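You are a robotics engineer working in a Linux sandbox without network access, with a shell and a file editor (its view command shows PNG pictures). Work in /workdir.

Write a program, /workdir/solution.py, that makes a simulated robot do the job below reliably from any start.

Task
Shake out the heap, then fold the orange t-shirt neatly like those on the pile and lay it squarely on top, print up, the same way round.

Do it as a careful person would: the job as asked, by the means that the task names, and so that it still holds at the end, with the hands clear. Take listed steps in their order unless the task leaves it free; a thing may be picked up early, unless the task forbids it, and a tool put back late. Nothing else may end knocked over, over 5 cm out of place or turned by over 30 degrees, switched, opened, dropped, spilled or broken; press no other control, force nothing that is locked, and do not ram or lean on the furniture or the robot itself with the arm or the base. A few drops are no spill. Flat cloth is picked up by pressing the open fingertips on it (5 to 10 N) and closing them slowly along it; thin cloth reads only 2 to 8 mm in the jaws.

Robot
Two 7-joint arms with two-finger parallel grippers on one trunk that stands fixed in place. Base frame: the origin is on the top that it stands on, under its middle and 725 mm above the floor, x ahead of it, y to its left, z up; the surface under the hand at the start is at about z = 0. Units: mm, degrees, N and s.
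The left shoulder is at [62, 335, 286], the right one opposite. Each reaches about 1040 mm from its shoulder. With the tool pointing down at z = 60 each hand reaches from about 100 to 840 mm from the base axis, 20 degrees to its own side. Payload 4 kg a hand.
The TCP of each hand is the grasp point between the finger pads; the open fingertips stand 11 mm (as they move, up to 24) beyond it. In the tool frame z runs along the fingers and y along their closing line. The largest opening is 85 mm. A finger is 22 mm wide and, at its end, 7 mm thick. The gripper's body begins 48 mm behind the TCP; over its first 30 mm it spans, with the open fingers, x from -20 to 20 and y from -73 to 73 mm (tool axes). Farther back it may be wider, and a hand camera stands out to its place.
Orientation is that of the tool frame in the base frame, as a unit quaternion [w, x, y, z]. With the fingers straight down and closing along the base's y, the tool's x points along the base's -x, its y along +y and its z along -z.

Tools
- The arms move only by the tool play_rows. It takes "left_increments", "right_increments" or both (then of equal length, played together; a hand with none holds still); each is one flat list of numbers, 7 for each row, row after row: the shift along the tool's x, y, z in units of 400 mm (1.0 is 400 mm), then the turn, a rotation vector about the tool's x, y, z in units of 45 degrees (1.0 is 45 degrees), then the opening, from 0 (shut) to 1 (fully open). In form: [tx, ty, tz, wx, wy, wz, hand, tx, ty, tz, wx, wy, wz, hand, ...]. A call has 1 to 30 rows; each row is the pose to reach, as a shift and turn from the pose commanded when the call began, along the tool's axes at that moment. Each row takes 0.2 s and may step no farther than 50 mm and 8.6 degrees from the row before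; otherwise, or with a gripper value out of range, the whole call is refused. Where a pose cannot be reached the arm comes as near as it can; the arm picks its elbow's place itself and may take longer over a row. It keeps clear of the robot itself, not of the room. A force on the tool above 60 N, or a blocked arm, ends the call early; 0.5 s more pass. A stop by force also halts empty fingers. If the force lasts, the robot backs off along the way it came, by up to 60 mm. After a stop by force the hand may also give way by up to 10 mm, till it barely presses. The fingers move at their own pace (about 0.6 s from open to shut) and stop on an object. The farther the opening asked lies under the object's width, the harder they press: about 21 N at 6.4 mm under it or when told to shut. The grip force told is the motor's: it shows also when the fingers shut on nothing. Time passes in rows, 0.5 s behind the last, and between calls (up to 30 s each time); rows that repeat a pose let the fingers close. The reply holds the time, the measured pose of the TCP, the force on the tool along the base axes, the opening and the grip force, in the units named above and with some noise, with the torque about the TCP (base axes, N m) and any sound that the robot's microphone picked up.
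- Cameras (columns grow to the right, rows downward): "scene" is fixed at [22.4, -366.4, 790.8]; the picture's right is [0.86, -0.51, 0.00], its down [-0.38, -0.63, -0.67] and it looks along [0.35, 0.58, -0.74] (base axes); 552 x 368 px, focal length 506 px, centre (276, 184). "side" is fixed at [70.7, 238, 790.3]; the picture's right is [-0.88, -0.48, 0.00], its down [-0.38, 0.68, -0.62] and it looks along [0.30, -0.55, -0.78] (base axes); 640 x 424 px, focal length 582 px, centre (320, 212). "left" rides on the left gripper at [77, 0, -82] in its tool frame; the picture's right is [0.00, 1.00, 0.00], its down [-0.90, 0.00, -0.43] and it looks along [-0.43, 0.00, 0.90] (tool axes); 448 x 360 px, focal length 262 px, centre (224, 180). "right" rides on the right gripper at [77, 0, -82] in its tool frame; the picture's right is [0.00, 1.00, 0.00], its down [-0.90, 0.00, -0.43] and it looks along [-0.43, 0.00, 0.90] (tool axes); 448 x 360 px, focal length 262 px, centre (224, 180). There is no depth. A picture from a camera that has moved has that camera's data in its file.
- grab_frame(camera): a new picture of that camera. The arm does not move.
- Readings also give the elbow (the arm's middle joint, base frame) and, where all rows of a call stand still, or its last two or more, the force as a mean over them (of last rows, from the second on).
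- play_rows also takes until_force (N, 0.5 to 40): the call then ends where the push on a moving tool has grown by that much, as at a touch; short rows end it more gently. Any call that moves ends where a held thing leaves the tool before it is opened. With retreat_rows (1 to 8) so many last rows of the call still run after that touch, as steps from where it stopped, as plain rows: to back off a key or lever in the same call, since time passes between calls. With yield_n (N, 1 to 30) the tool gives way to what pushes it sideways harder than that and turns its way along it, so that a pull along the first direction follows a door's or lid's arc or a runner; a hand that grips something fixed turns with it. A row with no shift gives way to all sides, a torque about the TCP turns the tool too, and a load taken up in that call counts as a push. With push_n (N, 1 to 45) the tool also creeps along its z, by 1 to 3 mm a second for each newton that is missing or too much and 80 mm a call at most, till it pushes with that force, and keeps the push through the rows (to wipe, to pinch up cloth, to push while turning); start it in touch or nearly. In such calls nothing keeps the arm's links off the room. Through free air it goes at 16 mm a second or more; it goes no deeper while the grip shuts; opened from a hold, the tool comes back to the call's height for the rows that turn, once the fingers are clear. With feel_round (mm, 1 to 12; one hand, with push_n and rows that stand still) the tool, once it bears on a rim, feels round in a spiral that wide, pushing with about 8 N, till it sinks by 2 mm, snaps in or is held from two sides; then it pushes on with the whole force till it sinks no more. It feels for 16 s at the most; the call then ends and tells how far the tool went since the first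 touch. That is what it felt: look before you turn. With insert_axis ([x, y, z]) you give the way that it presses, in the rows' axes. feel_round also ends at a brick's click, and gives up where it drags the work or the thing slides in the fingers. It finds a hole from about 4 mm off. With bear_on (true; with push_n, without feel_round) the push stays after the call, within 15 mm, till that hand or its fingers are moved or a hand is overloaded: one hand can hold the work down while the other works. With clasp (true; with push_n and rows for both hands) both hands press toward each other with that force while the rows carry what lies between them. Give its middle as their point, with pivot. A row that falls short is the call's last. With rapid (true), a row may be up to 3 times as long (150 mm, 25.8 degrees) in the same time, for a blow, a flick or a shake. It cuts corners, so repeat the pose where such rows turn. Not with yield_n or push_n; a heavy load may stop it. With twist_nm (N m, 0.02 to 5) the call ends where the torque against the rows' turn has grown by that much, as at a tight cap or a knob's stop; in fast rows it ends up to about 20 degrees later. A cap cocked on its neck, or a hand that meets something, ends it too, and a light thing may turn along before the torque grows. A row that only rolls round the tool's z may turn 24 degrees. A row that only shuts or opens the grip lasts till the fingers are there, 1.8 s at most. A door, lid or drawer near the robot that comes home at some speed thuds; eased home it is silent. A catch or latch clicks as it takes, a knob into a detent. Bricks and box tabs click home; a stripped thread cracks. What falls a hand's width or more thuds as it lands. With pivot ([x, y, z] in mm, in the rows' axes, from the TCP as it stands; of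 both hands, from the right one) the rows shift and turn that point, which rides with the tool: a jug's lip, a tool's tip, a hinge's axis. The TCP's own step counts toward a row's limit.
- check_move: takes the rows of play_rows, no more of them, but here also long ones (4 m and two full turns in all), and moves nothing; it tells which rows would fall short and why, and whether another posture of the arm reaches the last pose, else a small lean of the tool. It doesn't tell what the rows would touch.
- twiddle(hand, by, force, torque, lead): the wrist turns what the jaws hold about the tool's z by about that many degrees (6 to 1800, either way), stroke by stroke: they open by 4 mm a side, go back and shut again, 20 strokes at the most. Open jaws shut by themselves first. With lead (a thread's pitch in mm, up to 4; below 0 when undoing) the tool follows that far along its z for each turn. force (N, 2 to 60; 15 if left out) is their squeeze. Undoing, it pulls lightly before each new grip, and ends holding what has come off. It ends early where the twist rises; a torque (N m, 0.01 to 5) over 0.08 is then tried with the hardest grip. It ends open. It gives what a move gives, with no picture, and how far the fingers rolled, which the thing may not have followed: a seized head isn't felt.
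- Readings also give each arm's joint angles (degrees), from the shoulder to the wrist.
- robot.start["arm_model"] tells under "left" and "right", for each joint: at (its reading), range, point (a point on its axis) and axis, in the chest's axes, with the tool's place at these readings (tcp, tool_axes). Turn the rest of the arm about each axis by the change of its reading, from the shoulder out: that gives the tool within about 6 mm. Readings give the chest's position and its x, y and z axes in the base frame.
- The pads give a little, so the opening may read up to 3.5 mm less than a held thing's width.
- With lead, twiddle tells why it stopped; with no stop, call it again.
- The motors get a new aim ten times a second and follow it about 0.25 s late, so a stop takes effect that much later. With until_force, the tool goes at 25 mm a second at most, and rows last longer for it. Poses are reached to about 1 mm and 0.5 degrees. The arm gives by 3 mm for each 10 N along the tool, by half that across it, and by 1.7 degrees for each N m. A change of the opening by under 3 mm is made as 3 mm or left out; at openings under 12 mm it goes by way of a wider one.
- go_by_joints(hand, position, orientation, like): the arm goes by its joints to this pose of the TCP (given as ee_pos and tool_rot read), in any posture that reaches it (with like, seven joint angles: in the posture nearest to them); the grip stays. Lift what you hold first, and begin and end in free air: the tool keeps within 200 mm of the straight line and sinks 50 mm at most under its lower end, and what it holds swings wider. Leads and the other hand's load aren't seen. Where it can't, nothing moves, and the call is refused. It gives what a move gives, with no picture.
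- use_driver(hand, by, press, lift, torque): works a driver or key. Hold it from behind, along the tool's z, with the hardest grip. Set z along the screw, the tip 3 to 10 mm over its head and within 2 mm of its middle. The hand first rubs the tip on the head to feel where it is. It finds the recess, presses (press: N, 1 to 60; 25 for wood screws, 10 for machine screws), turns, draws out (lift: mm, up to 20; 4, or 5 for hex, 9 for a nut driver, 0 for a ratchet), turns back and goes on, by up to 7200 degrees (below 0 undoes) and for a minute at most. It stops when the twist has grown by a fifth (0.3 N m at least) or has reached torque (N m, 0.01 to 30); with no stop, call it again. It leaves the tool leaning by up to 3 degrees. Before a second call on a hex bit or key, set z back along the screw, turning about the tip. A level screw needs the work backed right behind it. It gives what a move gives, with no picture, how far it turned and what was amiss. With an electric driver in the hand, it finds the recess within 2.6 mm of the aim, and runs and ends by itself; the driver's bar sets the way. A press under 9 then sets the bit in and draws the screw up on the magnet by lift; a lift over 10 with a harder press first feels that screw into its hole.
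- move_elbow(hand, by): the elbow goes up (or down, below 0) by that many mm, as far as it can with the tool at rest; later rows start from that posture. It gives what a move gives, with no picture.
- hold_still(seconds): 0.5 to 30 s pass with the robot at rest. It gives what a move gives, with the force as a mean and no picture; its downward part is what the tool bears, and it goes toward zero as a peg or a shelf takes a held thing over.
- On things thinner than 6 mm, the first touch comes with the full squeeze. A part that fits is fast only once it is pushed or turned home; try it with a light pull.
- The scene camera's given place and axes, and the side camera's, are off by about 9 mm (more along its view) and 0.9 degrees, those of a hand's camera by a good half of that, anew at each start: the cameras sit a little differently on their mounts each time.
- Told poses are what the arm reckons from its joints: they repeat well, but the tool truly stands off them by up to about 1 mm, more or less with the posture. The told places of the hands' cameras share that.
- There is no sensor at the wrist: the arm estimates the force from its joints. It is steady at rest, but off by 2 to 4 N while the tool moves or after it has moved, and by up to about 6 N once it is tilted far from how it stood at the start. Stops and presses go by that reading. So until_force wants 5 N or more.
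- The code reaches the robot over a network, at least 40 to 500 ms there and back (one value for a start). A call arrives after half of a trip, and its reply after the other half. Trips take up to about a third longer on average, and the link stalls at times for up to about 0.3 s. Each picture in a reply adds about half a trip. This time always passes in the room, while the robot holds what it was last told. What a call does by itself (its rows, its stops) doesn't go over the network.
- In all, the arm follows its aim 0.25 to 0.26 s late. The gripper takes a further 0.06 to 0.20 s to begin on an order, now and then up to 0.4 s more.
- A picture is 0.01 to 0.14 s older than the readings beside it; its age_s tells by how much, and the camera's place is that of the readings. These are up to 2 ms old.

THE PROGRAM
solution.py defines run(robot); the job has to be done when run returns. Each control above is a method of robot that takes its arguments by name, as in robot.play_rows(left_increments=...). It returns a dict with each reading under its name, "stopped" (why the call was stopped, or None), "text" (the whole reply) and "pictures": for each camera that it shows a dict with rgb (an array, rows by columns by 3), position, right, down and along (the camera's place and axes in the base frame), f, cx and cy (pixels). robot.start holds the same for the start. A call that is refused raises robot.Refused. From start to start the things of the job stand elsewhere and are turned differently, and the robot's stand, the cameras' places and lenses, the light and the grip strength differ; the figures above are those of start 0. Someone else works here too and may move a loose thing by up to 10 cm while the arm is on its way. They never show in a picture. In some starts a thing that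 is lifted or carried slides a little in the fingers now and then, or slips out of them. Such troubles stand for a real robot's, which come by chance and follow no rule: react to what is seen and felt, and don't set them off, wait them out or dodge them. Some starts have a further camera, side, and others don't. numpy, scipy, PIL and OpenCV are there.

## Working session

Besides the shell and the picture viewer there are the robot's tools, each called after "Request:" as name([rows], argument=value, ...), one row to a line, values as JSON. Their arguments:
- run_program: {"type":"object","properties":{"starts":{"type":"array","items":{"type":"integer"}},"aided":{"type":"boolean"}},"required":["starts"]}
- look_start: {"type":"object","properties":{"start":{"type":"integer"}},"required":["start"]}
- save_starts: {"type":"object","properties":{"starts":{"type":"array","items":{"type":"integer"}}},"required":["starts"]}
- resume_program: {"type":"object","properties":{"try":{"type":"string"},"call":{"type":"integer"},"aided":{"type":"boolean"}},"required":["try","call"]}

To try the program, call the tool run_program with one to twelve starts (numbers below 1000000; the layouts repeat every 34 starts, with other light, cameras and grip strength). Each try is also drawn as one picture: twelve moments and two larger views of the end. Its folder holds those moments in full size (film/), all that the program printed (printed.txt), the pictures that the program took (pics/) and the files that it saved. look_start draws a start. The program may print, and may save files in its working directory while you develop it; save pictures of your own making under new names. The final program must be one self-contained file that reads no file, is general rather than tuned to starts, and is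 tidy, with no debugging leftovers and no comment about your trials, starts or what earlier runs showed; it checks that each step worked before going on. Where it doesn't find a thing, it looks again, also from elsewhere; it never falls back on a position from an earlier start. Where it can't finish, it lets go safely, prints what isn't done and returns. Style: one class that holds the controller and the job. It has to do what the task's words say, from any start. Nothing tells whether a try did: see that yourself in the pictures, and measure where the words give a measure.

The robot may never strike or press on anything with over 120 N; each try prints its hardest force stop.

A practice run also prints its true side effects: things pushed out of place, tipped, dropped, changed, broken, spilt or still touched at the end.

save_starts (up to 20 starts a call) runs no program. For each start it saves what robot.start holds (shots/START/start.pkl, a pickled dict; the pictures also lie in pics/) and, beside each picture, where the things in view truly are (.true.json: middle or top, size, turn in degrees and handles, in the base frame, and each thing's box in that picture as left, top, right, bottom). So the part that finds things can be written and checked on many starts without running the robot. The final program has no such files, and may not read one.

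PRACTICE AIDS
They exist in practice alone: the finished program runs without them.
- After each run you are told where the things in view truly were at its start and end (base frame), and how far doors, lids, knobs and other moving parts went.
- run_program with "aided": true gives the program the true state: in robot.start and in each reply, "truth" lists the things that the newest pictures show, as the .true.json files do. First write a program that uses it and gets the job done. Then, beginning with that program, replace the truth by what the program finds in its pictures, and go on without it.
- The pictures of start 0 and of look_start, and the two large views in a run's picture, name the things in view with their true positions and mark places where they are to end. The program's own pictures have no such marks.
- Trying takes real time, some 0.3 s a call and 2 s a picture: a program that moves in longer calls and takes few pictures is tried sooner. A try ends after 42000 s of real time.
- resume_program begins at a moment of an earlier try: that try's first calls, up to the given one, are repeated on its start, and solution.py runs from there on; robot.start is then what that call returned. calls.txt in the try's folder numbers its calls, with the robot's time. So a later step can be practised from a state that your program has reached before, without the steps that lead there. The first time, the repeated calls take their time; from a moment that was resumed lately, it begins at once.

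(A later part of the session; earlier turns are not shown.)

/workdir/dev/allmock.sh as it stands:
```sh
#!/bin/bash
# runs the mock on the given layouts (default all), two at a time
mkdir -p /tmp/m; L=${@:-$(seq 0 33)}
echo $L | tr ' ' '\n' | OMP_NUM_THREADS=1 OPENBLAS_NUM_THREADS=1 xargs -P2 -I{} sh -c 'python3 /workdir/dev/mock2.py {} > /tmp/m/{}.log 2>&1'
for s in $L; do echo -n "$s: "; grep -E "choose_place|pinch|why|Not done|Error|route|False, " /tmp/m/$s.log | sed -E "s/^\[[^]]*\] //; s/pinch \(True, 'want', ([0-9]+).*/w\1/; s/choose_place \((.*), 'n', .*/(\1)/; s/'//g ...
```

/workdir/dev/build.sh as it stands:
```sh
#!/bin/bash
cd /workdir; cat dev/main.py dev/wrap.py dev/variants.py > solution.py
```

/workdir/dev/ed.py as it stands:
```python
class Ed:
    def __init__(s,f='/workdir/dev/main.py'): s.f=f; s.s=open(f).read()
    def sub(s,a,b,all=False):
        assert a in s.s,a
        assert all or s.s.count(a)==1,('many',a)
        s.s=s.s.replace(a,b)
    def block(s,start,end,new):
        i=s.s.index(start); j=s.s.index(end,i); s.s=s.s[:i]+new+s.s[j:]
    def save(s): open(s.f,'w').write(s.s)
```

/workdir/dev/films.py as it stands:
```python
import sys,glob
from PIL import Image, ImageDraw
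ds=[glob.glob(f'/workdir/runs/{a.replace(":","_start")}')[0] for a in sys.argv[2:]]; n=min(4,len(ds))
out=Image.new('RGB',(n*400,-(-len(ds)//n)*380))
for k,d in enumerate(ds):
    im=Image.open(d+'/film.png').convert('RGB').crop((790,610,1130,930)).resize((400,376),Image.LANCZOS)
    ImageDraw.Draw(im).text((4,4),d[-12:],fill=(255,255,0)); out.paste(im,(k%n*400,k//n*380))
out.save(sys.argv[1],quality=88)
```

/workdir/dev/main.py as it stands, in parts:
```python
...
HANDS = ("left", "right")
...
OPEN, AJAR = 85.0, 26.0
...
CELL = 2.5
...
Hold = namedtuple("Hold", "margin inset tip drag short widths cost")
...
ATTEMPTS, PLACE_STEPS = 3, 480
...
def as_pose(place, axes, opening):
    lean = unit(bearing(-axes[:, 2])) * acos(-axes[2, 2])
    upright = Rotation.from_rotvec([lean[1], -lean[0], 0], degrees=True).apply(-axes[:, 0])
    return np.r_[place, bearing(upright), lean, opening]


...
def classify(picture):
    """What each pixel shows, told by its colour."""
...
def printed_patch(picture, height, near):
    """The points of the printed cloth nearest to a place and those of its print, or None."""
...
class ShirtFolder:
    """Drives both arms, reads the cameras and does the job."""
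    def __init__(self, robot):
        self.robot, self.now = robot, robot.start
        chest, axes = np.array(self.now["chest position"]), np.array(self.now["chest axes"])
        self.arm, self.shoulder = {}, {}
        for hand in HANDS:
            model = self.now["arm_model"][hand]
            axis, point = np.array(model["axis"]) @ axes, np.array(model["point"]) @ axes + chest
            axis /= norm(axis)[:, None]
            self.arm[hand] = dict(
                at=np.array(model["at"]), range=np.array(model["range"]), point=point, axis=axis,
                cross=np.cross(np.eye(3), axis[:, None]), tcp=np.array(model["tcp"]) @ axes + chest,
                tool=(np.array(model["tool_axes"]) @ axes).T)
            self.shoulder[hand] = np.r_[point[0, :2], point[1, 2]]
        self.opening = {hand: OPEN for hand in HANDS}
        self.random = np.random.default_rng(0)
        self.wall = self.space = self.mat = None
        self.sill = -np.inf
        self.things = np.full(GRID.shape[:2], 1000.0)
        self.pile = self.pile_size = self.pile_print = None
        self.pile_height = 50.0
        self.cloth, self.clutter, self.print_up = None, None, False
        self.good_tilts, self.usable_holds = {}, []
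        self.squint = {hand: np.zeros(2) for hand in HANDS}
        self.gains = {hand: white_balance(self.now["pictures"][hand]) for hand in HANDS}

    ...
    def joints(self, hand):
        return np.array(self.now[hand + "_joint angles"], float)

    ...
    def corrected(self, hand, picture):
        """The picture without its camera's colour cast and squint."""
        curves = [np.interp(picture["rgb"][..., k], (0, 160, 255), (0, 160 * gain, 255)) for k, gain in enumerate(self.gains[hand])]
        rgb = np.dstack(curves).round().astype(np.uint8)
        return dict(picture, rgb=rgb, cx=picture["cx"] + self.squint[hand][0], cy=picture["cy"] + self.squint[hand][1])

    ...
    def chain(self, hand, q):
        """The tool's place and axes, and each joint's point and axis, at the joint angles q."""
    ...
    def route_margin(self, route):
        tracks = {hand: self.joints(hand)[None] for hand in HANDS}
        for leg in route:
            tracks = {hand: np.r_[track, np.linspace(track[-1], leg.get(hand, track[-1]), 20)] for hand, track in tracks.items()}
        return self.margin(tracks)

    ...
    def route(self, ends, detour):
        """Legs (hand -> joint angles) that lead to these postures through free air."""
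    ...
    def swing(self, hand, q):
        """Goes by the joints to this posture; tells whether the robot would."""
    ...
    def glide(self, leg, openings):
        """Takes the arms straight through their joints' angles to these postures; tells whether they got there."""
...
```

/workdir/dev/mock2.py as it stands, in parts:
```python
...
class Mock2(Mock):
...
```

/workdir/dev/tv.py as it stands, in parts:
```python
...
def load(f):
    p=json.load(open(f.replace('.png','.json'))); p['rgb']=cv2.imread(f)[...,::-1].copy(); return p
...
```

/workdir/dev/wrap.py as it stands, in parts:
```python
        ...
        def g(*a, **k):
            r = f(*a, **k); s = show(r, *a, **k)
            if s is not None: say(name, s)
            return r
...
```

```bash
cd /workdir; cp solution.py dev/solution_026_devbuild.py; cp dev/final_a.py solution.py; cd runs; for s in 429 463 431 465 411 445 412 414 408 410 440 433; do echo "$s $(tail -1 026_start$s/log.txt | cut -c1-16) $(stat -c %y 026_start$s/log.txt | cut -c1-19)"; done; for s in 445 440; do echo == $s; tail -14 026_start$s/log.txt | cut -c1-330; done
```

```text
429 [6050 1008.1] en 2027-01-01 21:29:22
463 [6734 1104.4] en 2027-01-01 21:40:48
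431 [28119 3860.3] e 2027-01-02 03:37:12
465 [29175 4258.6] e 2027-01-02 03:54:48
411 [3227 403.8] end 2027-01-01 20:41:44
445 [3778 463.8] end 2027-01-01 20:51:33
412 [2864 406.0] end 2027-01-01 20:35:44
414 [3037 350.1] end 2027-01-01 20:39:15
408 [4866 702.8] end 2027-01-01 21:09:04
410 [3479 475.6] end 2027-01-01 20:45:57
440 [3879 558.4] end 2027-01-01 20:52:38
433 [3026 349.6] end 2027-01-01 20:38:24
== 445
[3445 405.7] align [[[444, -210], 116.1], 433]
[3447 405.7] route (['r', 'l', 'l', 'r'], 20)
[3464 424.1] swing ('left', True, 2)
[3547 429.5] pinch (True, 'want', 0, [(4.7, 27), (5.9, 28)], {'l': ([373, -244], 'l-6p6', 23), 'r': ([510, -178], 'l-6p1', 19)}, 113)
[3762 448.2] swing ('left', True, 0)
[3764 450.2] swing ('right', True, 1)
[3765 450.2] see_shirt #48 c119 area 37 print False T own[[275, 162], [229, 125], [322, 130], [333, 140]] neck[256, 172, 2] open0.26 top40.0
[3767 452.5] swing ('left', True, 7)
[3771 457.0] swing ('right', True, 1)
[3771 457.8] swing ('left', True, 7)
[3773 459.9] swing ('left', True, 7)
[3775 461.9] swing ('left', True, 7)
[3777 463.8] swing ('left', True, 7)
[3778 463.8] end T own[[275, 162], [229, 125], [322, 130], [333, 140]] neck[256, 172, 2] open0.26 top40.0 [[179.0, 127.0, 3.0], [274.0, -51.0, 20.0], [425.0, 36.0, 14.0], [345.0, 199.0, 8.0]]
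== 440
[3183 497.5] see_shirt #26 c80 area 108 print False T own[[-8, 149], [142, 196], [213, -128], [86, -179]] neck[300, -176, 2] open0.71 top39.0
[3183 497.5] fold_side True
[3374 511.0] swing ('right', True, 0)
[3495 516.5] pinch (True, 'want', 0, [(2.5, 26), (2.8, 30)], {'l': ([-6, 129], 'l-4p8', 18), 'r': ([63, -174], 'l-1p19', 31)}, 86)
[3669 528.3] see_shirt #30 c90 area 75 print False T own[[114, 196], [137, 195], [224, -122], [313, -98]] neck[306, -173, 2] open0.49 top37.0
[3669 528.3] fold_side True
[3669 528.3] align [[[123, 209], 295.7], 437]
[3670 528.3] route (['l', 'r', 'l'], 22)
[3676 535.5] swing ('left', True, 5)
[3684 543.8] swing ('left', False, 129)
[3686 546.0] swing ('right', True, 1)
[3767 551.8] pinch (True, 'want', 1, [(2.0, 27), (4.5, 27)], {'r': ([186, 239], 'l-4p2', 32), 'l': ([57, 180], 'l-6p31', 24)}, 97)
[3879 558.4] STUCK [('left', [-104, -69, -133, 29, -42, 114, 99], [25, 4, 0, 95, -13, 97, 140], -175, 50), ('right', [0, 34, -11, 105, -23, 62, 29], [20, -21, 0, 115, -19, 80, 73], 76, 94)]
[3879 558.4] end T own[[114, 196], [137, 195], [224, -122], [313, -98]] neck[306, -173, 2] open0.49 top37.0 [[221.0, -203.0, 5.0], [362.0, -165.0, 7.0], [198.0, 240.0, 11.0], [51.0, 175.0, 2.0]]
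```

```bash
cd /workdir/runs; for s in 411 408 410 433 429 463 412 414; do echo == $s; grep -E "try_holds|choose_place|\] top |stroke|lies_neatly|plan_carry|tilts|leant|LOST" 026_start$s/log.txt | cut -c1-260; done; cd ../dev; python films.py /tmp/f26.jpg 026:411 026:408 026:410 026:433 026:429 026:463 026:412 026:414
```

```text
== 411
[  81  39.6] try_holds [(20, 100, 58), (11, 0, 127), (None, 0, 130)]
[ 240  39.6] choose_place ([295, -45], 508, 'room', 56, [0, 0, 0, 0, 2], 'n', 0)
[ 297  77.3] choose_place ([400, -45], 195, 'room', 90, [0, 0], 'n', 0)
[1451 203.2] plan_carry (0, 20, 100, 'size', [175, 221])
[2251 323.4] plan_carry (0, 20, 100, 'size', [179, 220])
[2370 342.1] tilts -7 {'r': (12, -16), 'l': (9, -35)}
[2370 342.1] tilts -3 {'r': (20, 3), 'l': (-35, -23)}
[2798 372.8] top 0 ('err', [1, 4], 'along', 109, 'turn', 0, 'ext', [-86, -104], [93, 163], 'off', 50) ('neck', [5, 180], 'own', [[-43, 165], [43, 150], [-31, 145], [46, 110]], 80.0) [0, -1]
[3040 392.3] top 1 ('err', [7, 5], 'along', -5, 'turn', -4, 'ext', [-85, -122], [112, 104], 'off', 19) ('neck', [18, 91], 'own', [[-34, 87], [52, 67], [-21, 49], [52, -5]], 82.0) [0, -1]
[3042 393.3] top 2 ('err', [7, 5], 'along', -5, 'turn', -4, 'ext', [-85, -121], [111, 102], 'off', 18) ('neck', [18, 91], 'own', [[-34, 87], [52, 67], [-21, 49], [52, -5]], 82.0) [0, -1]
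[3224 401.8] stroke (-49, -12)
[3227 403.8] top 3 ('err', [0, -3], 'along', -2, 'turn', -1, 'ext', [-90, -119], [97, 104], 'off', 6) ('neck', [4, 92], 'own', [[-44, 87], [44, 71], [-31, 50], [44, 0]], 81.0) [-1, -1]
[3227 403.8] lies_neatly True
== 408
[  56  41.6] try_holds [(20, 0, 15), (11, 0, 33), (None, 0, 130)]
[ 868 181.7] choose_place ([279, -29], 301, 'room', 19, [1, 0, 1, 1, 4], 'n', 0)
[ 951 197.5] choose_place ([205, 30], 180, 'room', 45, [1, 1], 'n', 0)
[3948 464.8] plan_carry (0, 20, 0, 'size', [181, 228])
[4432 646.2] plan_carry (0, 20, 0, 'size', [194, 219])
[4532 665.4] tilts -7 {'r': (18, -3), 'l': (-14, 0)}
[4532 665.4] tilts -3 {'r': (20, 0), 'l': (-23, -5)}
[4743 685.2] top 0 ('err', [-16, -13], 'along', 4, 'turn', 3, 'ext', [-106, -117], [95, 114], 'off', 10) ('neck', [-19, 98], 'own', [[-81, 86], [32, 84], [15, 7], [33, 29]], 84.0) [-1, 1]
[4862 698.4] stroke (40, 21)
[4866 702.8] top 1 ('err', [2, 2], 'along', 7, 'turn', 4, 'ext', [-95, -115], [103, 114], 'off', 7) ('neck', [-3, 103], 'own', [[-74, 89], [44, 82], [23, 9], [40, 29]], 83.0) [1, 1]
[4866 702.8] lies_neatly True
== 410
[  57  41.2] try_holds [(20, 0, 12), (11, 0, 31), (None, 0, 130)]
[ 678 129.6] choose_place ([293, -23], 299, 'room', 14, [2, 0, 10, 1, 4], 'n', 0)
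[ 726 158.5] choose_place ([280, 15], 210, 'room', 55, [0, 0], 'n', 0)
[2083 307.3] plan_carry (0, 20, 0, 'size', [181, 228])
[2747 420.7] plan_carry (0, 20, 0, 'size', [187, 236])
[2890 439.0] tilts -7 {'r': (14, 1), 'l': (-10, -27)}
[2890 439.0] tilts -3 {'r': (19, -1), 'l': (-18, -8)}
[3270 459.7] top 0 ('err', [-7, -4], 'along', 16, 'turn', 5, 'ext', [-103, -114], [88, 122], 'off', 6) ('neck', [-11, 108], 'own', [[-71, 66], [35, 86], [-56, 39], [40, 24]], 80.0) [2, 1]
[3474 471.6] stroke (51, 12)
[3479 475.6] top 1 ('err', [1, 3], 'along', 17, 'turn', 3, 'ext', [-101, -114], [94, 123], 'off', 7) ('neck', [-2, 109], 'own', [[-69, 67], [42, 87], [-51, 41], [42, 23]], 81.0) [3, 1]
[3479 475.6] lies_neatly True
== 433
[  43  34.4] try_holds [(20, 0, 20), (11, 0, 39), (None, 0, 130)]
[ 398  65.5] choose_place ([269, -71], 219, 'room', 12, [0, 0, 0, 0, 0], 'n', 0)
[ 422  91.1] choose_place ([370, -30], 225, 'room', 46, [0, 0], 'n', 0)
[1755 212.5] plan_carry (0, 20, 0, 'size', [177, 222])
[2403 303.6] plan_carry (0, 20, 0, 'size', [192, 220])
[2528 319.1] tilts -7 {'r': (11, 11), 'l': (-2, -8)}
[2528 319.1] tilts -3 {'r': (20, -1), 'l': (-26, -7)}
[2838 336.5] top 0 ('err', [-15, -10], 'along', 18, 'turn', 1, 'ext', [-100, -112], [93, 116], 'off', 6) ('neck', [-17, 111], 'own', [[-46, 77], [48, 83], [-26, 34], [12, 9]], 81.0) [0, 1]
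[3022 346.5] stroke (42, 17)
[3026 349.6] top 1 ('err', [-2, -1], 'along', 20, 'turn', -1, 'ext', [-94, -110], [104, 118], 'off', 10) ('neck', [-2, 114], 'own', [[-43, 79], [60, 83], [-18, 37], [18, 10]], 83.0) [2, 1]
[3026 349.6] lies_neatly True
== 429
[  78  57.8] try_holds [(11, 0, 81), (None, 0, 130)]
[1981 426.6] choose_place ([145, -125], 248, 'room', -22, [49, 4, 0, 0, 6], 'n', 0)
[2479 590.6] choose_place ([179, 71], 194, 'room', 20, [2, 28], 'n', 0)
[4642 752.6] plan_carry (0, None, 0, 'size', [178, 223])
[5665 908.6] plan_carry (1, None, 0, 'size', [191, 215])
[5784 959.4] plan_carry (5, None, 0, 'size', [194, 218])
[5846 988.1] tilts -7 {'r': (-50, 0)}
[5846 988.1] tilts -3 {'r': (26, 0)}
[6050 1008.1] top 0 None ('neck', [-14, 100], 'own', [[-29, 87], [56, 97], [-39, 40], [-15, 17]], 108.0) [0, 2]
== 463
[  77  58.1] try_holds [(20, 0, 39), (11, 0, 59), (None, 0, 130)]
[2340 432.9] choose_place ([137, -130], 246, 'room', -24, [91, 34, 1, 1, 12], 'n', 0)
[3027 723.4] choose_place ([191, 32], 185, 'room', 24, [0, 15], 'n', 0)
[4884 883.0] plan_carry (26, 20, 0, 'size', [180, 227])
[6203 1046.5] plan_carry (2, None, 0, 'size', [192, 221])
[6575 1086.3] tilts -7 {'r': (-43, 0)}
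[6575 1086.3] tilts -3 {'r': (13, 0)}
[6734 1104.4] top 0 None ('neck', [-6, 91], 'own', [[-27, 83], [19, 80], [-32, 52], [-39, 18]], 118.0) [0, 2]
== 412
[  45  39.2] try_holds [(None, 0, 130)]
[  74  39.2] choose_place ([340, 0], 106, 'room', 60, [0, 0, 0, 0, 2], 'n', 0)
[ 103  51.1] choose_place ([400, -45], 210, 'room', 82, [0, 0], 'n', 0)
[1481 204.9] plan_carry (0, None, 0, 'size', [183, 230])
[2192 320.7] plan_carry (0, None, 0, 'size', [204, 228])
[2331 346.2] plan_carry (0, None, 0, 'size', [205, 229])
[2481 374.9] plan_carry (0, None, 0, 'size', [202, 227])
[2558 388.2] tilts -7 {'r': (-16, 0)}
[2558 388.2] tilts -3 {'r': (16, 0)}
[2864 406.0] top 0 None ('neck', [30, 116], 'own', [[-99, 96], [55, 106], [-10, 40], [16, 62]], 95.0) [2, 0]
== 414
[  41  35.3] try_holds [(None, 0, 130)]
[  90  35.3] choose_place ([340, -75], 165, 'room', 59, [0, 1, 0, 0, 0], 'n', 0)
[ 107  49.6] choose_place ([400, -45], 135, 'room', 90, [0, 0], 'n', 0)
[1294 157.8] plan_carry (0, None, 0, 'size', [174, 219])
[1929 252.2] plan_carry (0, None, 0, 'size', [188, 224])
[2102 278.8] plan_carry (0, None, 0, 'size', [187, 224])
[2185 291.2] tilts -7 {'r': (-9, 0)}
[2185 291.2] tilts -3 {'r': (26, 0)}
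[2468 307.6] top 0 ('err', [-11, -23], 'along', 19, 'turn', 4, 'ext', [-96, -112], [109, 130], 'off', 18) ('neck', [-28, 117], 'own', [[-66, 82], [107, 100], [-61, 53], [27, 16]], 93.0) [0, 2]
[2650 319.0] stroke (27, 35)
[2655 323.2] top 1 ('err', [2, 0], 'along', 24, 'turn', 8, 'ext', [-95, -107], [114, 133], 'off', 22) ('neck', [-10, 119], 'own', [[-59, 85], [111, 93], [-50, 59], [35, 15]], 98.0) [1, 3]
[2841 333.5] stroke (-54, -15)
[2845 337.1] top 2 ('err', [-9, -7], 'along', 26, 'turn', 11, 'ext', [-96, -107], [114, 135], 'off', 24) ('neck', [-21, 121], 'own', [[-66, 85], [108, 93], [-54, 61], [32, 15]], 93.0) [-1, 3]
[3032 346.3] stroke (43, 20)
[3037 350.1] top 3 ('err', [4, 4], 'along', 29, 'turn', 9, 'ext', [-95, -103], [112, 133], 'off', 22) ('neck', [-10, 122], 'own', [[-62, 86], [109, 91], [-49, 63], [35, 15]], 99.0) [1, 3]
[3037 350.1] lies_neatly False
```

```bash
cd /workdir/dev; cat > d1.py <<'EOF'
import pickle,glob,numpy as np
from PIL import Image
c=pickle.load(open('/workdir/runs/026_start440/calls.pkl','rb'))
for i,(n,k,r) in list(enumerate(c))[88:]:
    print(i,n,k.get('hand',''),np.round(k['like']).astype(int).tolist() if 'like' in k else [x[:1] for x in k if 'incr' in x],'L',np.round(r['left_joint angles']).astype(int).tolist(),np.round(r['left_ee_pos']).astype(int).tolist(),r['stopped'],[l[:170] for l in r['text'].split('\n') if 'reach' in l or 'leant' in l or 'stopped' in l])
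f=sorted(glob.glob('/workdir/runs/026_start445/pics/*.png')); print(f[-6:])
ims=[Image.open(x).convert('RGB') for x in f if 'right' in x or 'left' in x]
out=Image.new('RGB',(448*4,360))
for k,im in enumerate(ims[-4:]): out.paste(im,(448*k,0))
out.save('/tmp/g.jpg')
EOF
python d1.py; grep -n -i "refus" ../runs/026_start440/calls.txt | cut -c1-300 | tail -3; grep study_pile ../runs/026_start445/log.txt | cut -c1-150
```

```text
88 play_rows  ['l'] L [27, 7, 8, 117, -1, 56, 134] [354, 223, 215] None []
89 play_rows  ['l', 'r'] L [30, -4, 3, 103, -16, 92, 124] [218, 150, 366] None []
90 go_by_joints left [126, -13, 0, 121, 0, 72, 25] L [121, -13, -4, 121, -1, 72, 26] [-62, 164, 288] None []
91 play_rows  ['r'] L [121, -13, -4, 121, -1, 72, 26] [-62, 164, 289] None []
92 play_rows  ['l'] L [4, -45, -96, 132, -20, 57, 70] [26, 165, 140] None []
93 go_by_joints right [78, 48, 0, 62, 2, 74, -54] L [4, -45, -96, 132, -20, 57, 70] [26, 165, 140] None []
94 play_rows  ['r', 'l'] L [-5, -53, -110, 136, -32, 46, 74] [25, 166, 70] None []
95 play_rows  ['r', 'l'] L [-14, -55, -119, 141, -40, 35, 82] [47, 170, 33] None []
96 play_rows  ['r', 'l'] L [-18, -56, -120, 140, -41, 32, 85] [60, 156, 27] None []
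97 play_rows  ['r', 'l'] L [-100, -73, -134, 44, -42, 100, 105] [239, -196, 40] None []
98 play_rows  ['r', 'l'] L [-104, -69, -133, 29, -42, 114, 99] [248, -210, 146] None []
['/workdir/runs/026_start445/pics/198_left.png', '/workdir/runs/026_start445/pics/199_right.png', '/workdir/runs/026_start445/pics/204_right.png', '/workdir/runs/026_start445/pics/207_right.png', '/workdir/runs/026_start445/pics/210_right.png', '/workdir/runs/026_start445/pics/213_right.png']
[  30  25.4] study_pile ([[112, -516], 360], [192, 233], 50, 'T', ([109.0, -512.0, 37.0], -2.0))
[  55  45.2] study_pile ([[116, -514], 360], [192, 235], 43, 'T', ([109.0, -513.0, 37.0], -2.0))
```

View /tmp/g.jpg

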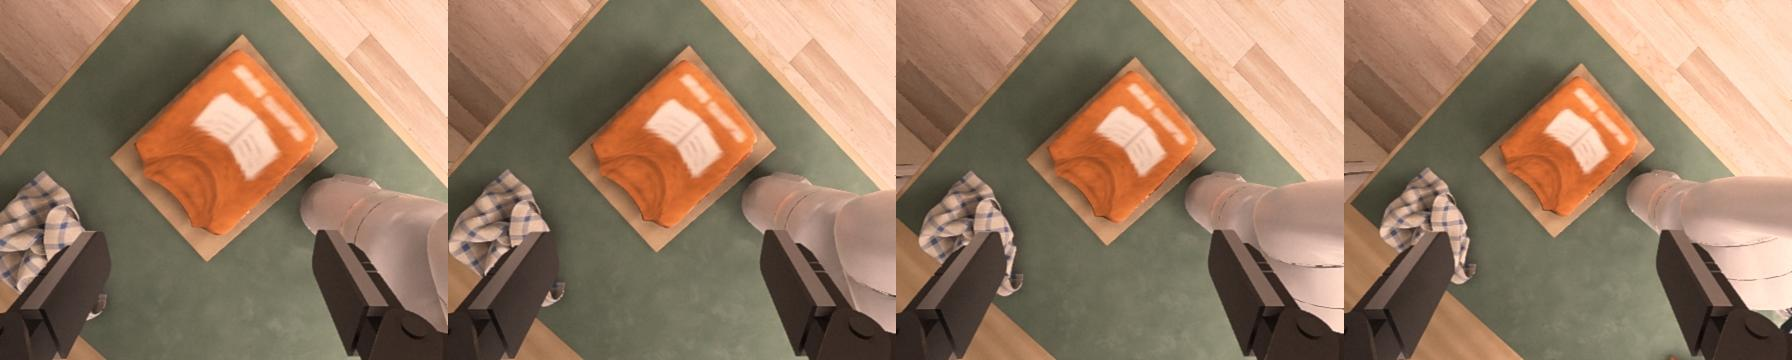

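View /tmp/f26.jpg

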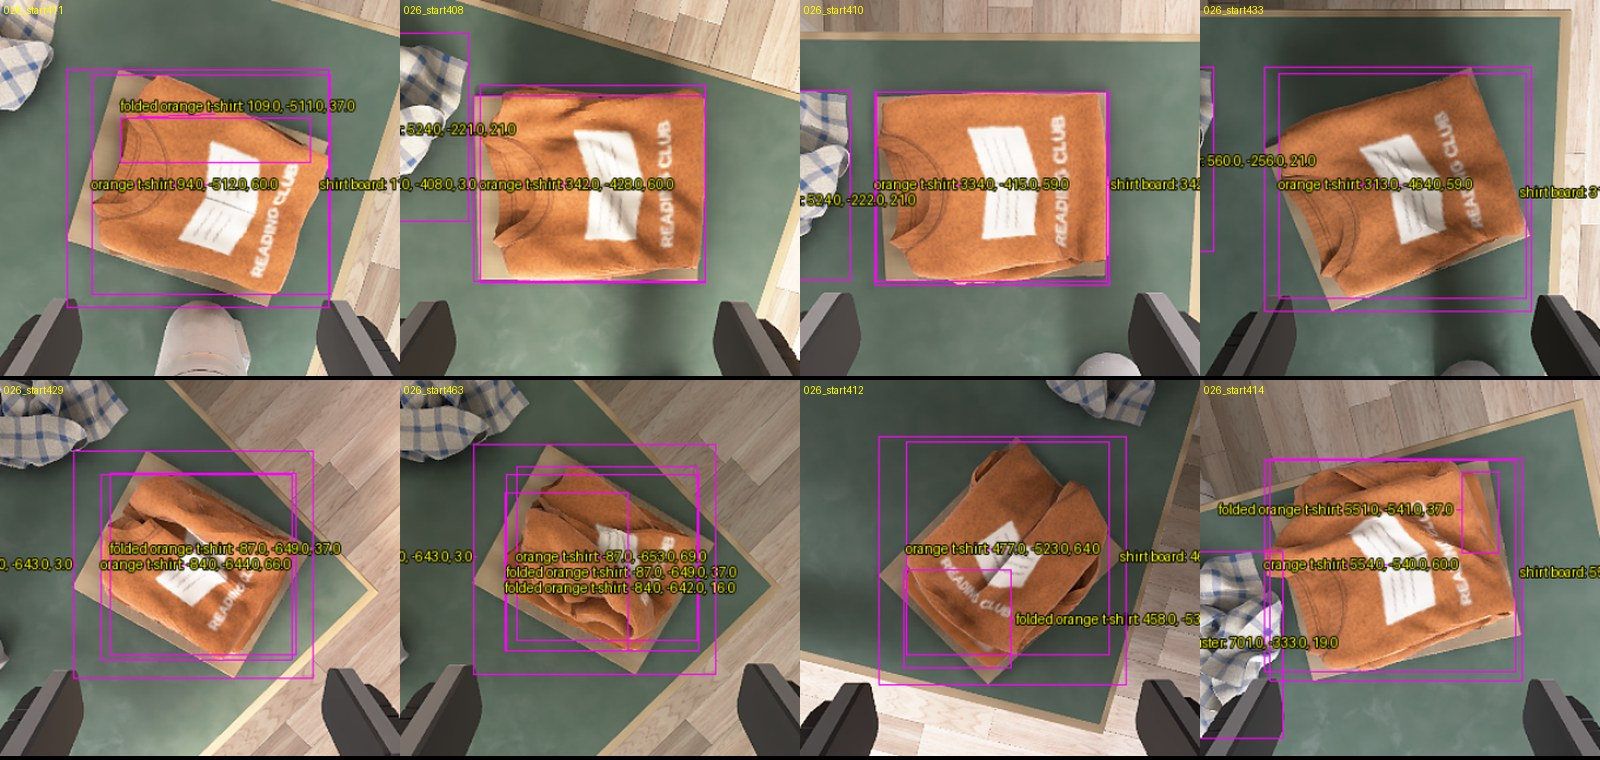

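```bash
cd /workdir/dev; cat > d2.py <<'EOF'
import pickle,glob,json
from main import *
from PIL import Image
d='/workdir/runs/026_start445'; S=pickle.load(open(d+'/state119.pkl','rb')); print(S['gains'],S['squint'],S['pile_height'])
class J: gains=S['gains']; squint=S['squint']
out=[]
for n in ('204','213'):
    p=json.load(open(f'{d}/pics/{n}_right.json')); p={k:(np.array(v) if isinstance(v,list) else v) for k,v in p.items()}; 
    if n=='204': print(list(p))
    p['rgb']=np.array(Image.open(f'{d}/pics/{n}_right.png').convert('RGB')); p.setdefault('f',p.get('focal',262)); p.setdefault('cx',224); p.setdefault('cy',180)
    p=ShirtFolder.corrected(J,'right',p); k=classify(p); out+= [p['rgb'],np.array([(0,0,0),(255,255,255),(0,150,0),(200,170,90),(255,100,0)],'u1')[k]]
    if n=='204':
        lab=cv2.cvtColor(cv2.GaussianBlur(p['rgb'].astype('f4')/255,(0,0),.9),cv2.COLOR_RGB2Lab); print('print',lab[125,225],lab[150,262],'board',lab[160,122],'cloth',lab[170,220])
    try:
        s=printed_patch(p,S['pile_height'],S['pile'][0]); r=s and cv2.minAreaRect(s[0].astype('f4')); print(n,r,s and len(s[0])*CELL**2/np.prod(r[1]),s and len(s[1]),len(S['pile_print']))
    except Exception as e: print(repr(e))
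Image.fromarray(np.hstack(out)).save('/tmp/g.jpg')
EOF
python d2.py
```

```text
{'left': array([1.0103942, 1.       , 0.9788816]), 'right': array([0.82539007, 1.        , 1.11895118])} {'left': array([4.13827594, 3.09693892]), 'right': array([-3.34116787, -1.25865143])} 43.49999999999999
['position', 'right', 'down', 'along', 'f', 'cx', 'cy', 'age_s']
print [85.26611 11.96875 10.     ] [85.51636 12.25    10.375  ] board [53.442383  4.703125 16.203125] cloth [52.38037 32.21875 41.9375 ]
204 None None None 708
213 None None None 708
```

View /tmp/g.jpg

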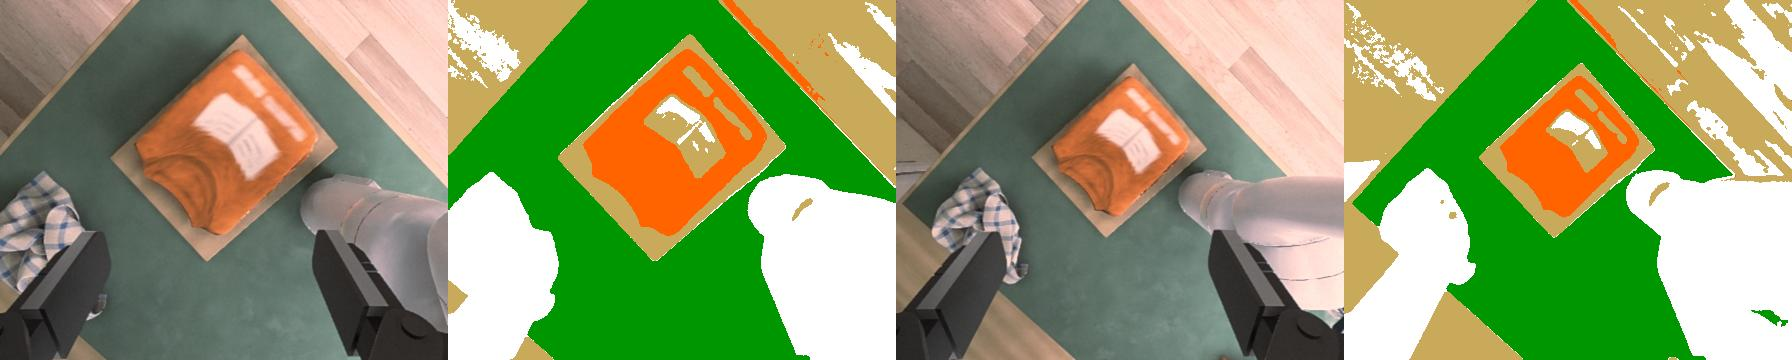

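```bash
cd /workdir/dev; python - <<'EOF'
from ed import Ed
e=Ed()
e.sub("from collections import namedtuple\n","import time\nfrom collections import namedtuple\n")
e.sub("""    wood = (warmth > 0.15) & (yellow > 8) & ~cloth & ~mat
""","""    pink = (light > 70) & (yellow < 1.3 * red)
    wood = (warmth > 0.15) & (yellow > 8) & ~cloth & ~mat & ~pink
""")
e.sub("ONE_HANDED = Hold(None, 32, 10, 55, 0, (0.97, 1.0), 130)","ONE_HANDED = Hold(None, 38, 10, 85, 0, (0.97, 1.0), 230)")
e.sub("ATTEMPTS, PLACE_STEPS = 3, 480\n","ATTEMPTS, PLACE_STEPS = 3, 480\n# Seconds of real time after which the job is given up.\nPATIENCE = 5000\n")
e.sub("""        self.opening = {hand: OPEN for hand in HANDS}
""","""        self.opening = {hand: OPEN for hand in HANDS}
        self.deadline = time.time() + PATIENCE
""")
e.sub("""    def corrected(self, hand, picture):""","""    def twisted(self, hand):
        \"\"\"Tells whether an arm has thrown its elbow over backward.\"\"\"
        return self.joints(hand)[1] < -30 and abs(self.joints(hand)[2]) > 75

    def keep_time(self):
        if time.time() > self.deadline:
            raise RuntimeError("the time for the job has run out")

    def corrected(self, hand, picture):""")
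e.sub("""    def travel(self, plan):""","""    def untwist(self, hand):
        \"\"\"Brings a twisted arm back to its usual posture, by way of an upright upper arm.\"\"\"
        q = self.joints(hand)
        for twist in (q[2], 0):
            self.swing(hand, np.array([q[0] - q[2] + twist, 0, twist, 100, 0, 80, q[6]]))

    def travel(self, plan):""")
e.sub("""        for attempt in range(4):
            if all(self.glide(leg, openings) for leg in self.route(ends, attempt > 0)):
                break
""","""        for attempt in range(4):
            self.keep_time()
            for hand in filter(self.twisted, HANDS):
                self.untwist(hand)
            if all(self.glide(leg, openings) for leg in self.route(ends, attempt > 0)) and not any(map(self.twisted, HANDS)):
                break
""")
e.sub("""            if k % 40 == 39:
""","""            self.keep_time()
            if k % 40 == 39:
""")
e.sub('raise RuntimeError("its folds don\'t stay")','raise RuntimeError("it doesn\'t stay neatly folded")')
e.save()
EOF
cat > d3.py <<'EOF'
import pickle,glob
from hold2 import *
from main import *
import main_026 as O
now,ends,arm,S=pickle.load(open('/workdir/runs/026_start440/stuck440.pkl','rb'))
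j=ShirtFolder(Mock2(32)); vars(j).update(S); j.arm=arm; j.now=now
print([j.twisted(h) for h in HANDS])
q=j.joints('left')
for h in HANDS: print(h,[j.chain(h,np.array([q[0]-q[2]+t,0,t,100,0,80,q[6]]))[0].round().tolist() for t in (q[2],0)])
j.now=dict(now); j.now['left_joint angles']=[q[0]-q[2],0,0,100,0,80,q[6]]; r=j.route(ends,False); print('route',len(r),j.route_margin(r))
n=0
for f in glob.glob('/workdir/runs/02[56]_*/calls.pkl'):
    k=sum(any(r[h+'_joint angles'][1]<-30 and abs(r[h+'_joint angles'][2])>75 for h in HANDS) for _,_,r in pickle.load(open(f,'rb')) if 'left_joint angles' in r)
    if k: print('twisted',f[-24:],k)
for f in sorted(glob.glob('/workdir/runs/02[56]_*/end0.pkl')):
    p,pile,_=pickle.load(open(f,'rb')); a,b=O.printed_patch(p,66,pile[0]),printed_patch(p,66,pile[0])
    print(f[-17:-9],a and [len(x) for x in a],b and [len(x) for x in b],end=' | ')
EOF
export OMP_NUM_THREADS=1; ./build.sh; (timeout 100 ./allmock.sh 4 > /tmp/a.txt & python d2.py; python d3.py; wait); echo; cat /tmp/a.txt; tail -3 /tmp/m/4.log | cut -c1-150; cp main.py ../solution.py; python -m pyflakes main.py 2>&1 | head
```

```text
{'left': array([1.0103942, 1.       , 0.9788816]), 'right': array([0.82539007, 1.        , 1.11895118])} {'left': array([4.13827594, 3.09693892]), 'right': array([-3.34116787, -1.25865143])} 43.49999999999999
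['position', 'right', 'down', 'along', 'f', 'cx', 'cy', 'age_s']
print [85.26611 11.96875 10.     ] [85.51636 12.25    10.375  ] board [53.442383  4.703125 16.203125] cloth [52.38037 32.21875 41.9375 ]
204 ((111.24998474121094, -513.7499389648438), (222.49996948242188, 182.49996948242188), 0.0) 0.961828829006301 1035 708
213 ((111.24998474121094, -509.99993896484375), (222.49996948242188, 184.99996948242188), 0.0) 0.9555119801436514 1039 708
[np.True_, np.False_]
left [[313.0, 166.0, 343.0], [331.0, 179.0, 343.0]]
right [[314.0, -166.0, 343.0], [331.0, -179.0, 343.0]]
route 1 22.0
twisted s/026_start465/calls.pkl 7
twisted s/025_start349/calls.pkl 1
twisted s/026_start440/calls.pkl 8
twisted s/025_start348/calls.pkl 1
twisted s/026_start463/calls.pkl 3
twisted s/025_start341/calls.pkl 5
twisted s/026_start408/calls.pkl 8
twisted s/026_start431/calls.pkl 4
twisted s/025_start361/calls.pkl 3
twisted s/026_start411/calls.pkl 3
twisted s/026_start429/calls.pkl 4
start330 [6893, 952] [6893, 952] | start341 [7301, 1039] [7301, 1039] | start343 [8034, 984] [8034, 984] | start345 [6895, 986] [6895, 986] | start348 [6375, 903] [6375, 903] | start349 [6189, 871] [6189, 897] | start351 [6614, 981] [6614, 981] | start361 None None | start408 [6671, 998] [6671, 998] | start410 [6750, 1011] [6750, 1011] | start411 [7106, 963] [7106, 963] | start412 [6979, 599] [6979, 606] | start414 [6817, 789] [6817, 789] | start429 [5778, 626] [5778, 631] | start433 [6509, 881] [6509, 881] | start463 None None | 
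4: ([340,-105],210,room,74,[0,0,2,0,1]) ([400,-45],135,room,87,[1,0]) w0 R[l,r,r,l],29 w0 w0 w0 w0 w0 [  45 290.3]
[  45 290.3] top 1 ('err', [2, -3], 'along', 1, 'turn', 0, 'ext', [-88, -105], [87, 105], 'off', 0) None False
[  45 290.3] lies_neatly True
[  45 290.3] end  None
python3.13: No module named pyflakes
```

```bash
cd /workdir/dev; python - <<'EOF'
from ed import Ed
e=Ed()
e.sub("""            for hand in filter(self.twisted, HANDS):
                self.untwist(hand)
            if all(self.glide(leg, openings) for leg in self.route(ends, attempt > 0)) and not any(map(self.twisted, HANDS)):
                break
""","""            route = self.route(ends, attempt > 0)
            if not route:
                for hand in filter(self.twisted, HANDS):
                    self.untwist(hand)
            elif all(self.glide(leg, openings) for leg in route):
                break
""")
e.sub("""        if margin < 3:
            raise RuntimeError("the arms find no clear way")
        return best
""","""        return best if margin >= 3 else []
""")
e.sub('that lead to these postures through free air."""','that lead to these postures through free air; none if no way is found."""')
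e.save()
EOF
cp main.py main_027.py; cp main.py ../solution.py
cat > d4.py <<'EOF'
import pickle
from hold2 import *
from main import *
now,ends,arm,S=pickle.load(open('/workdir/runs/026_start440/stuck440.pkl','rb'))
j=ShirtFolder(Mock2(32)); vars(j).update(S); j.arm=arm; j.now=now; j.robot.q={h:j.joints(h) for h in HANDS}
plan={h:as_pose(*j.chain(h,q)[:2],OPEN)[None] for h,q in ends.items()}
j.travel(plan); print('out',[j.joints(h).round().tolist() for h in HANDS])
EOF
export OMP_NUM_THREADS=1; (timeout 100 python mock2.py 4 > /tmp/a.txt 2>&1; echo mock rc $? >> /tmp/a.txt) & timeout 90 python d4.py; wait; cat /tmp/a.txt; grep -n -i -E "truth|pickle|open\(|print\(" ../solution.py
```

```text
out [[26.0, 4.0, 1.0, 95.0, -13.0, 97.0, 140.0], [20.0, -21.0, 0.0, 115.0, -19.0, 80.0, 73.0]]
mock rc 0
1412:            print("Not done: the shirt isn't neatly on the pile, because", trouble)
```

```bash
cd /workdir; sed -i 's/^PATIENCE = 5000/PATIENCE = 5600/' dev/main.py; cp dev/main.py dev/main_027.py; cp dev/main.py solution.py; python -c "import solution; print(solution.PATIENCE, solution.ATTEMPTS)"
```

```text
5600 3
```

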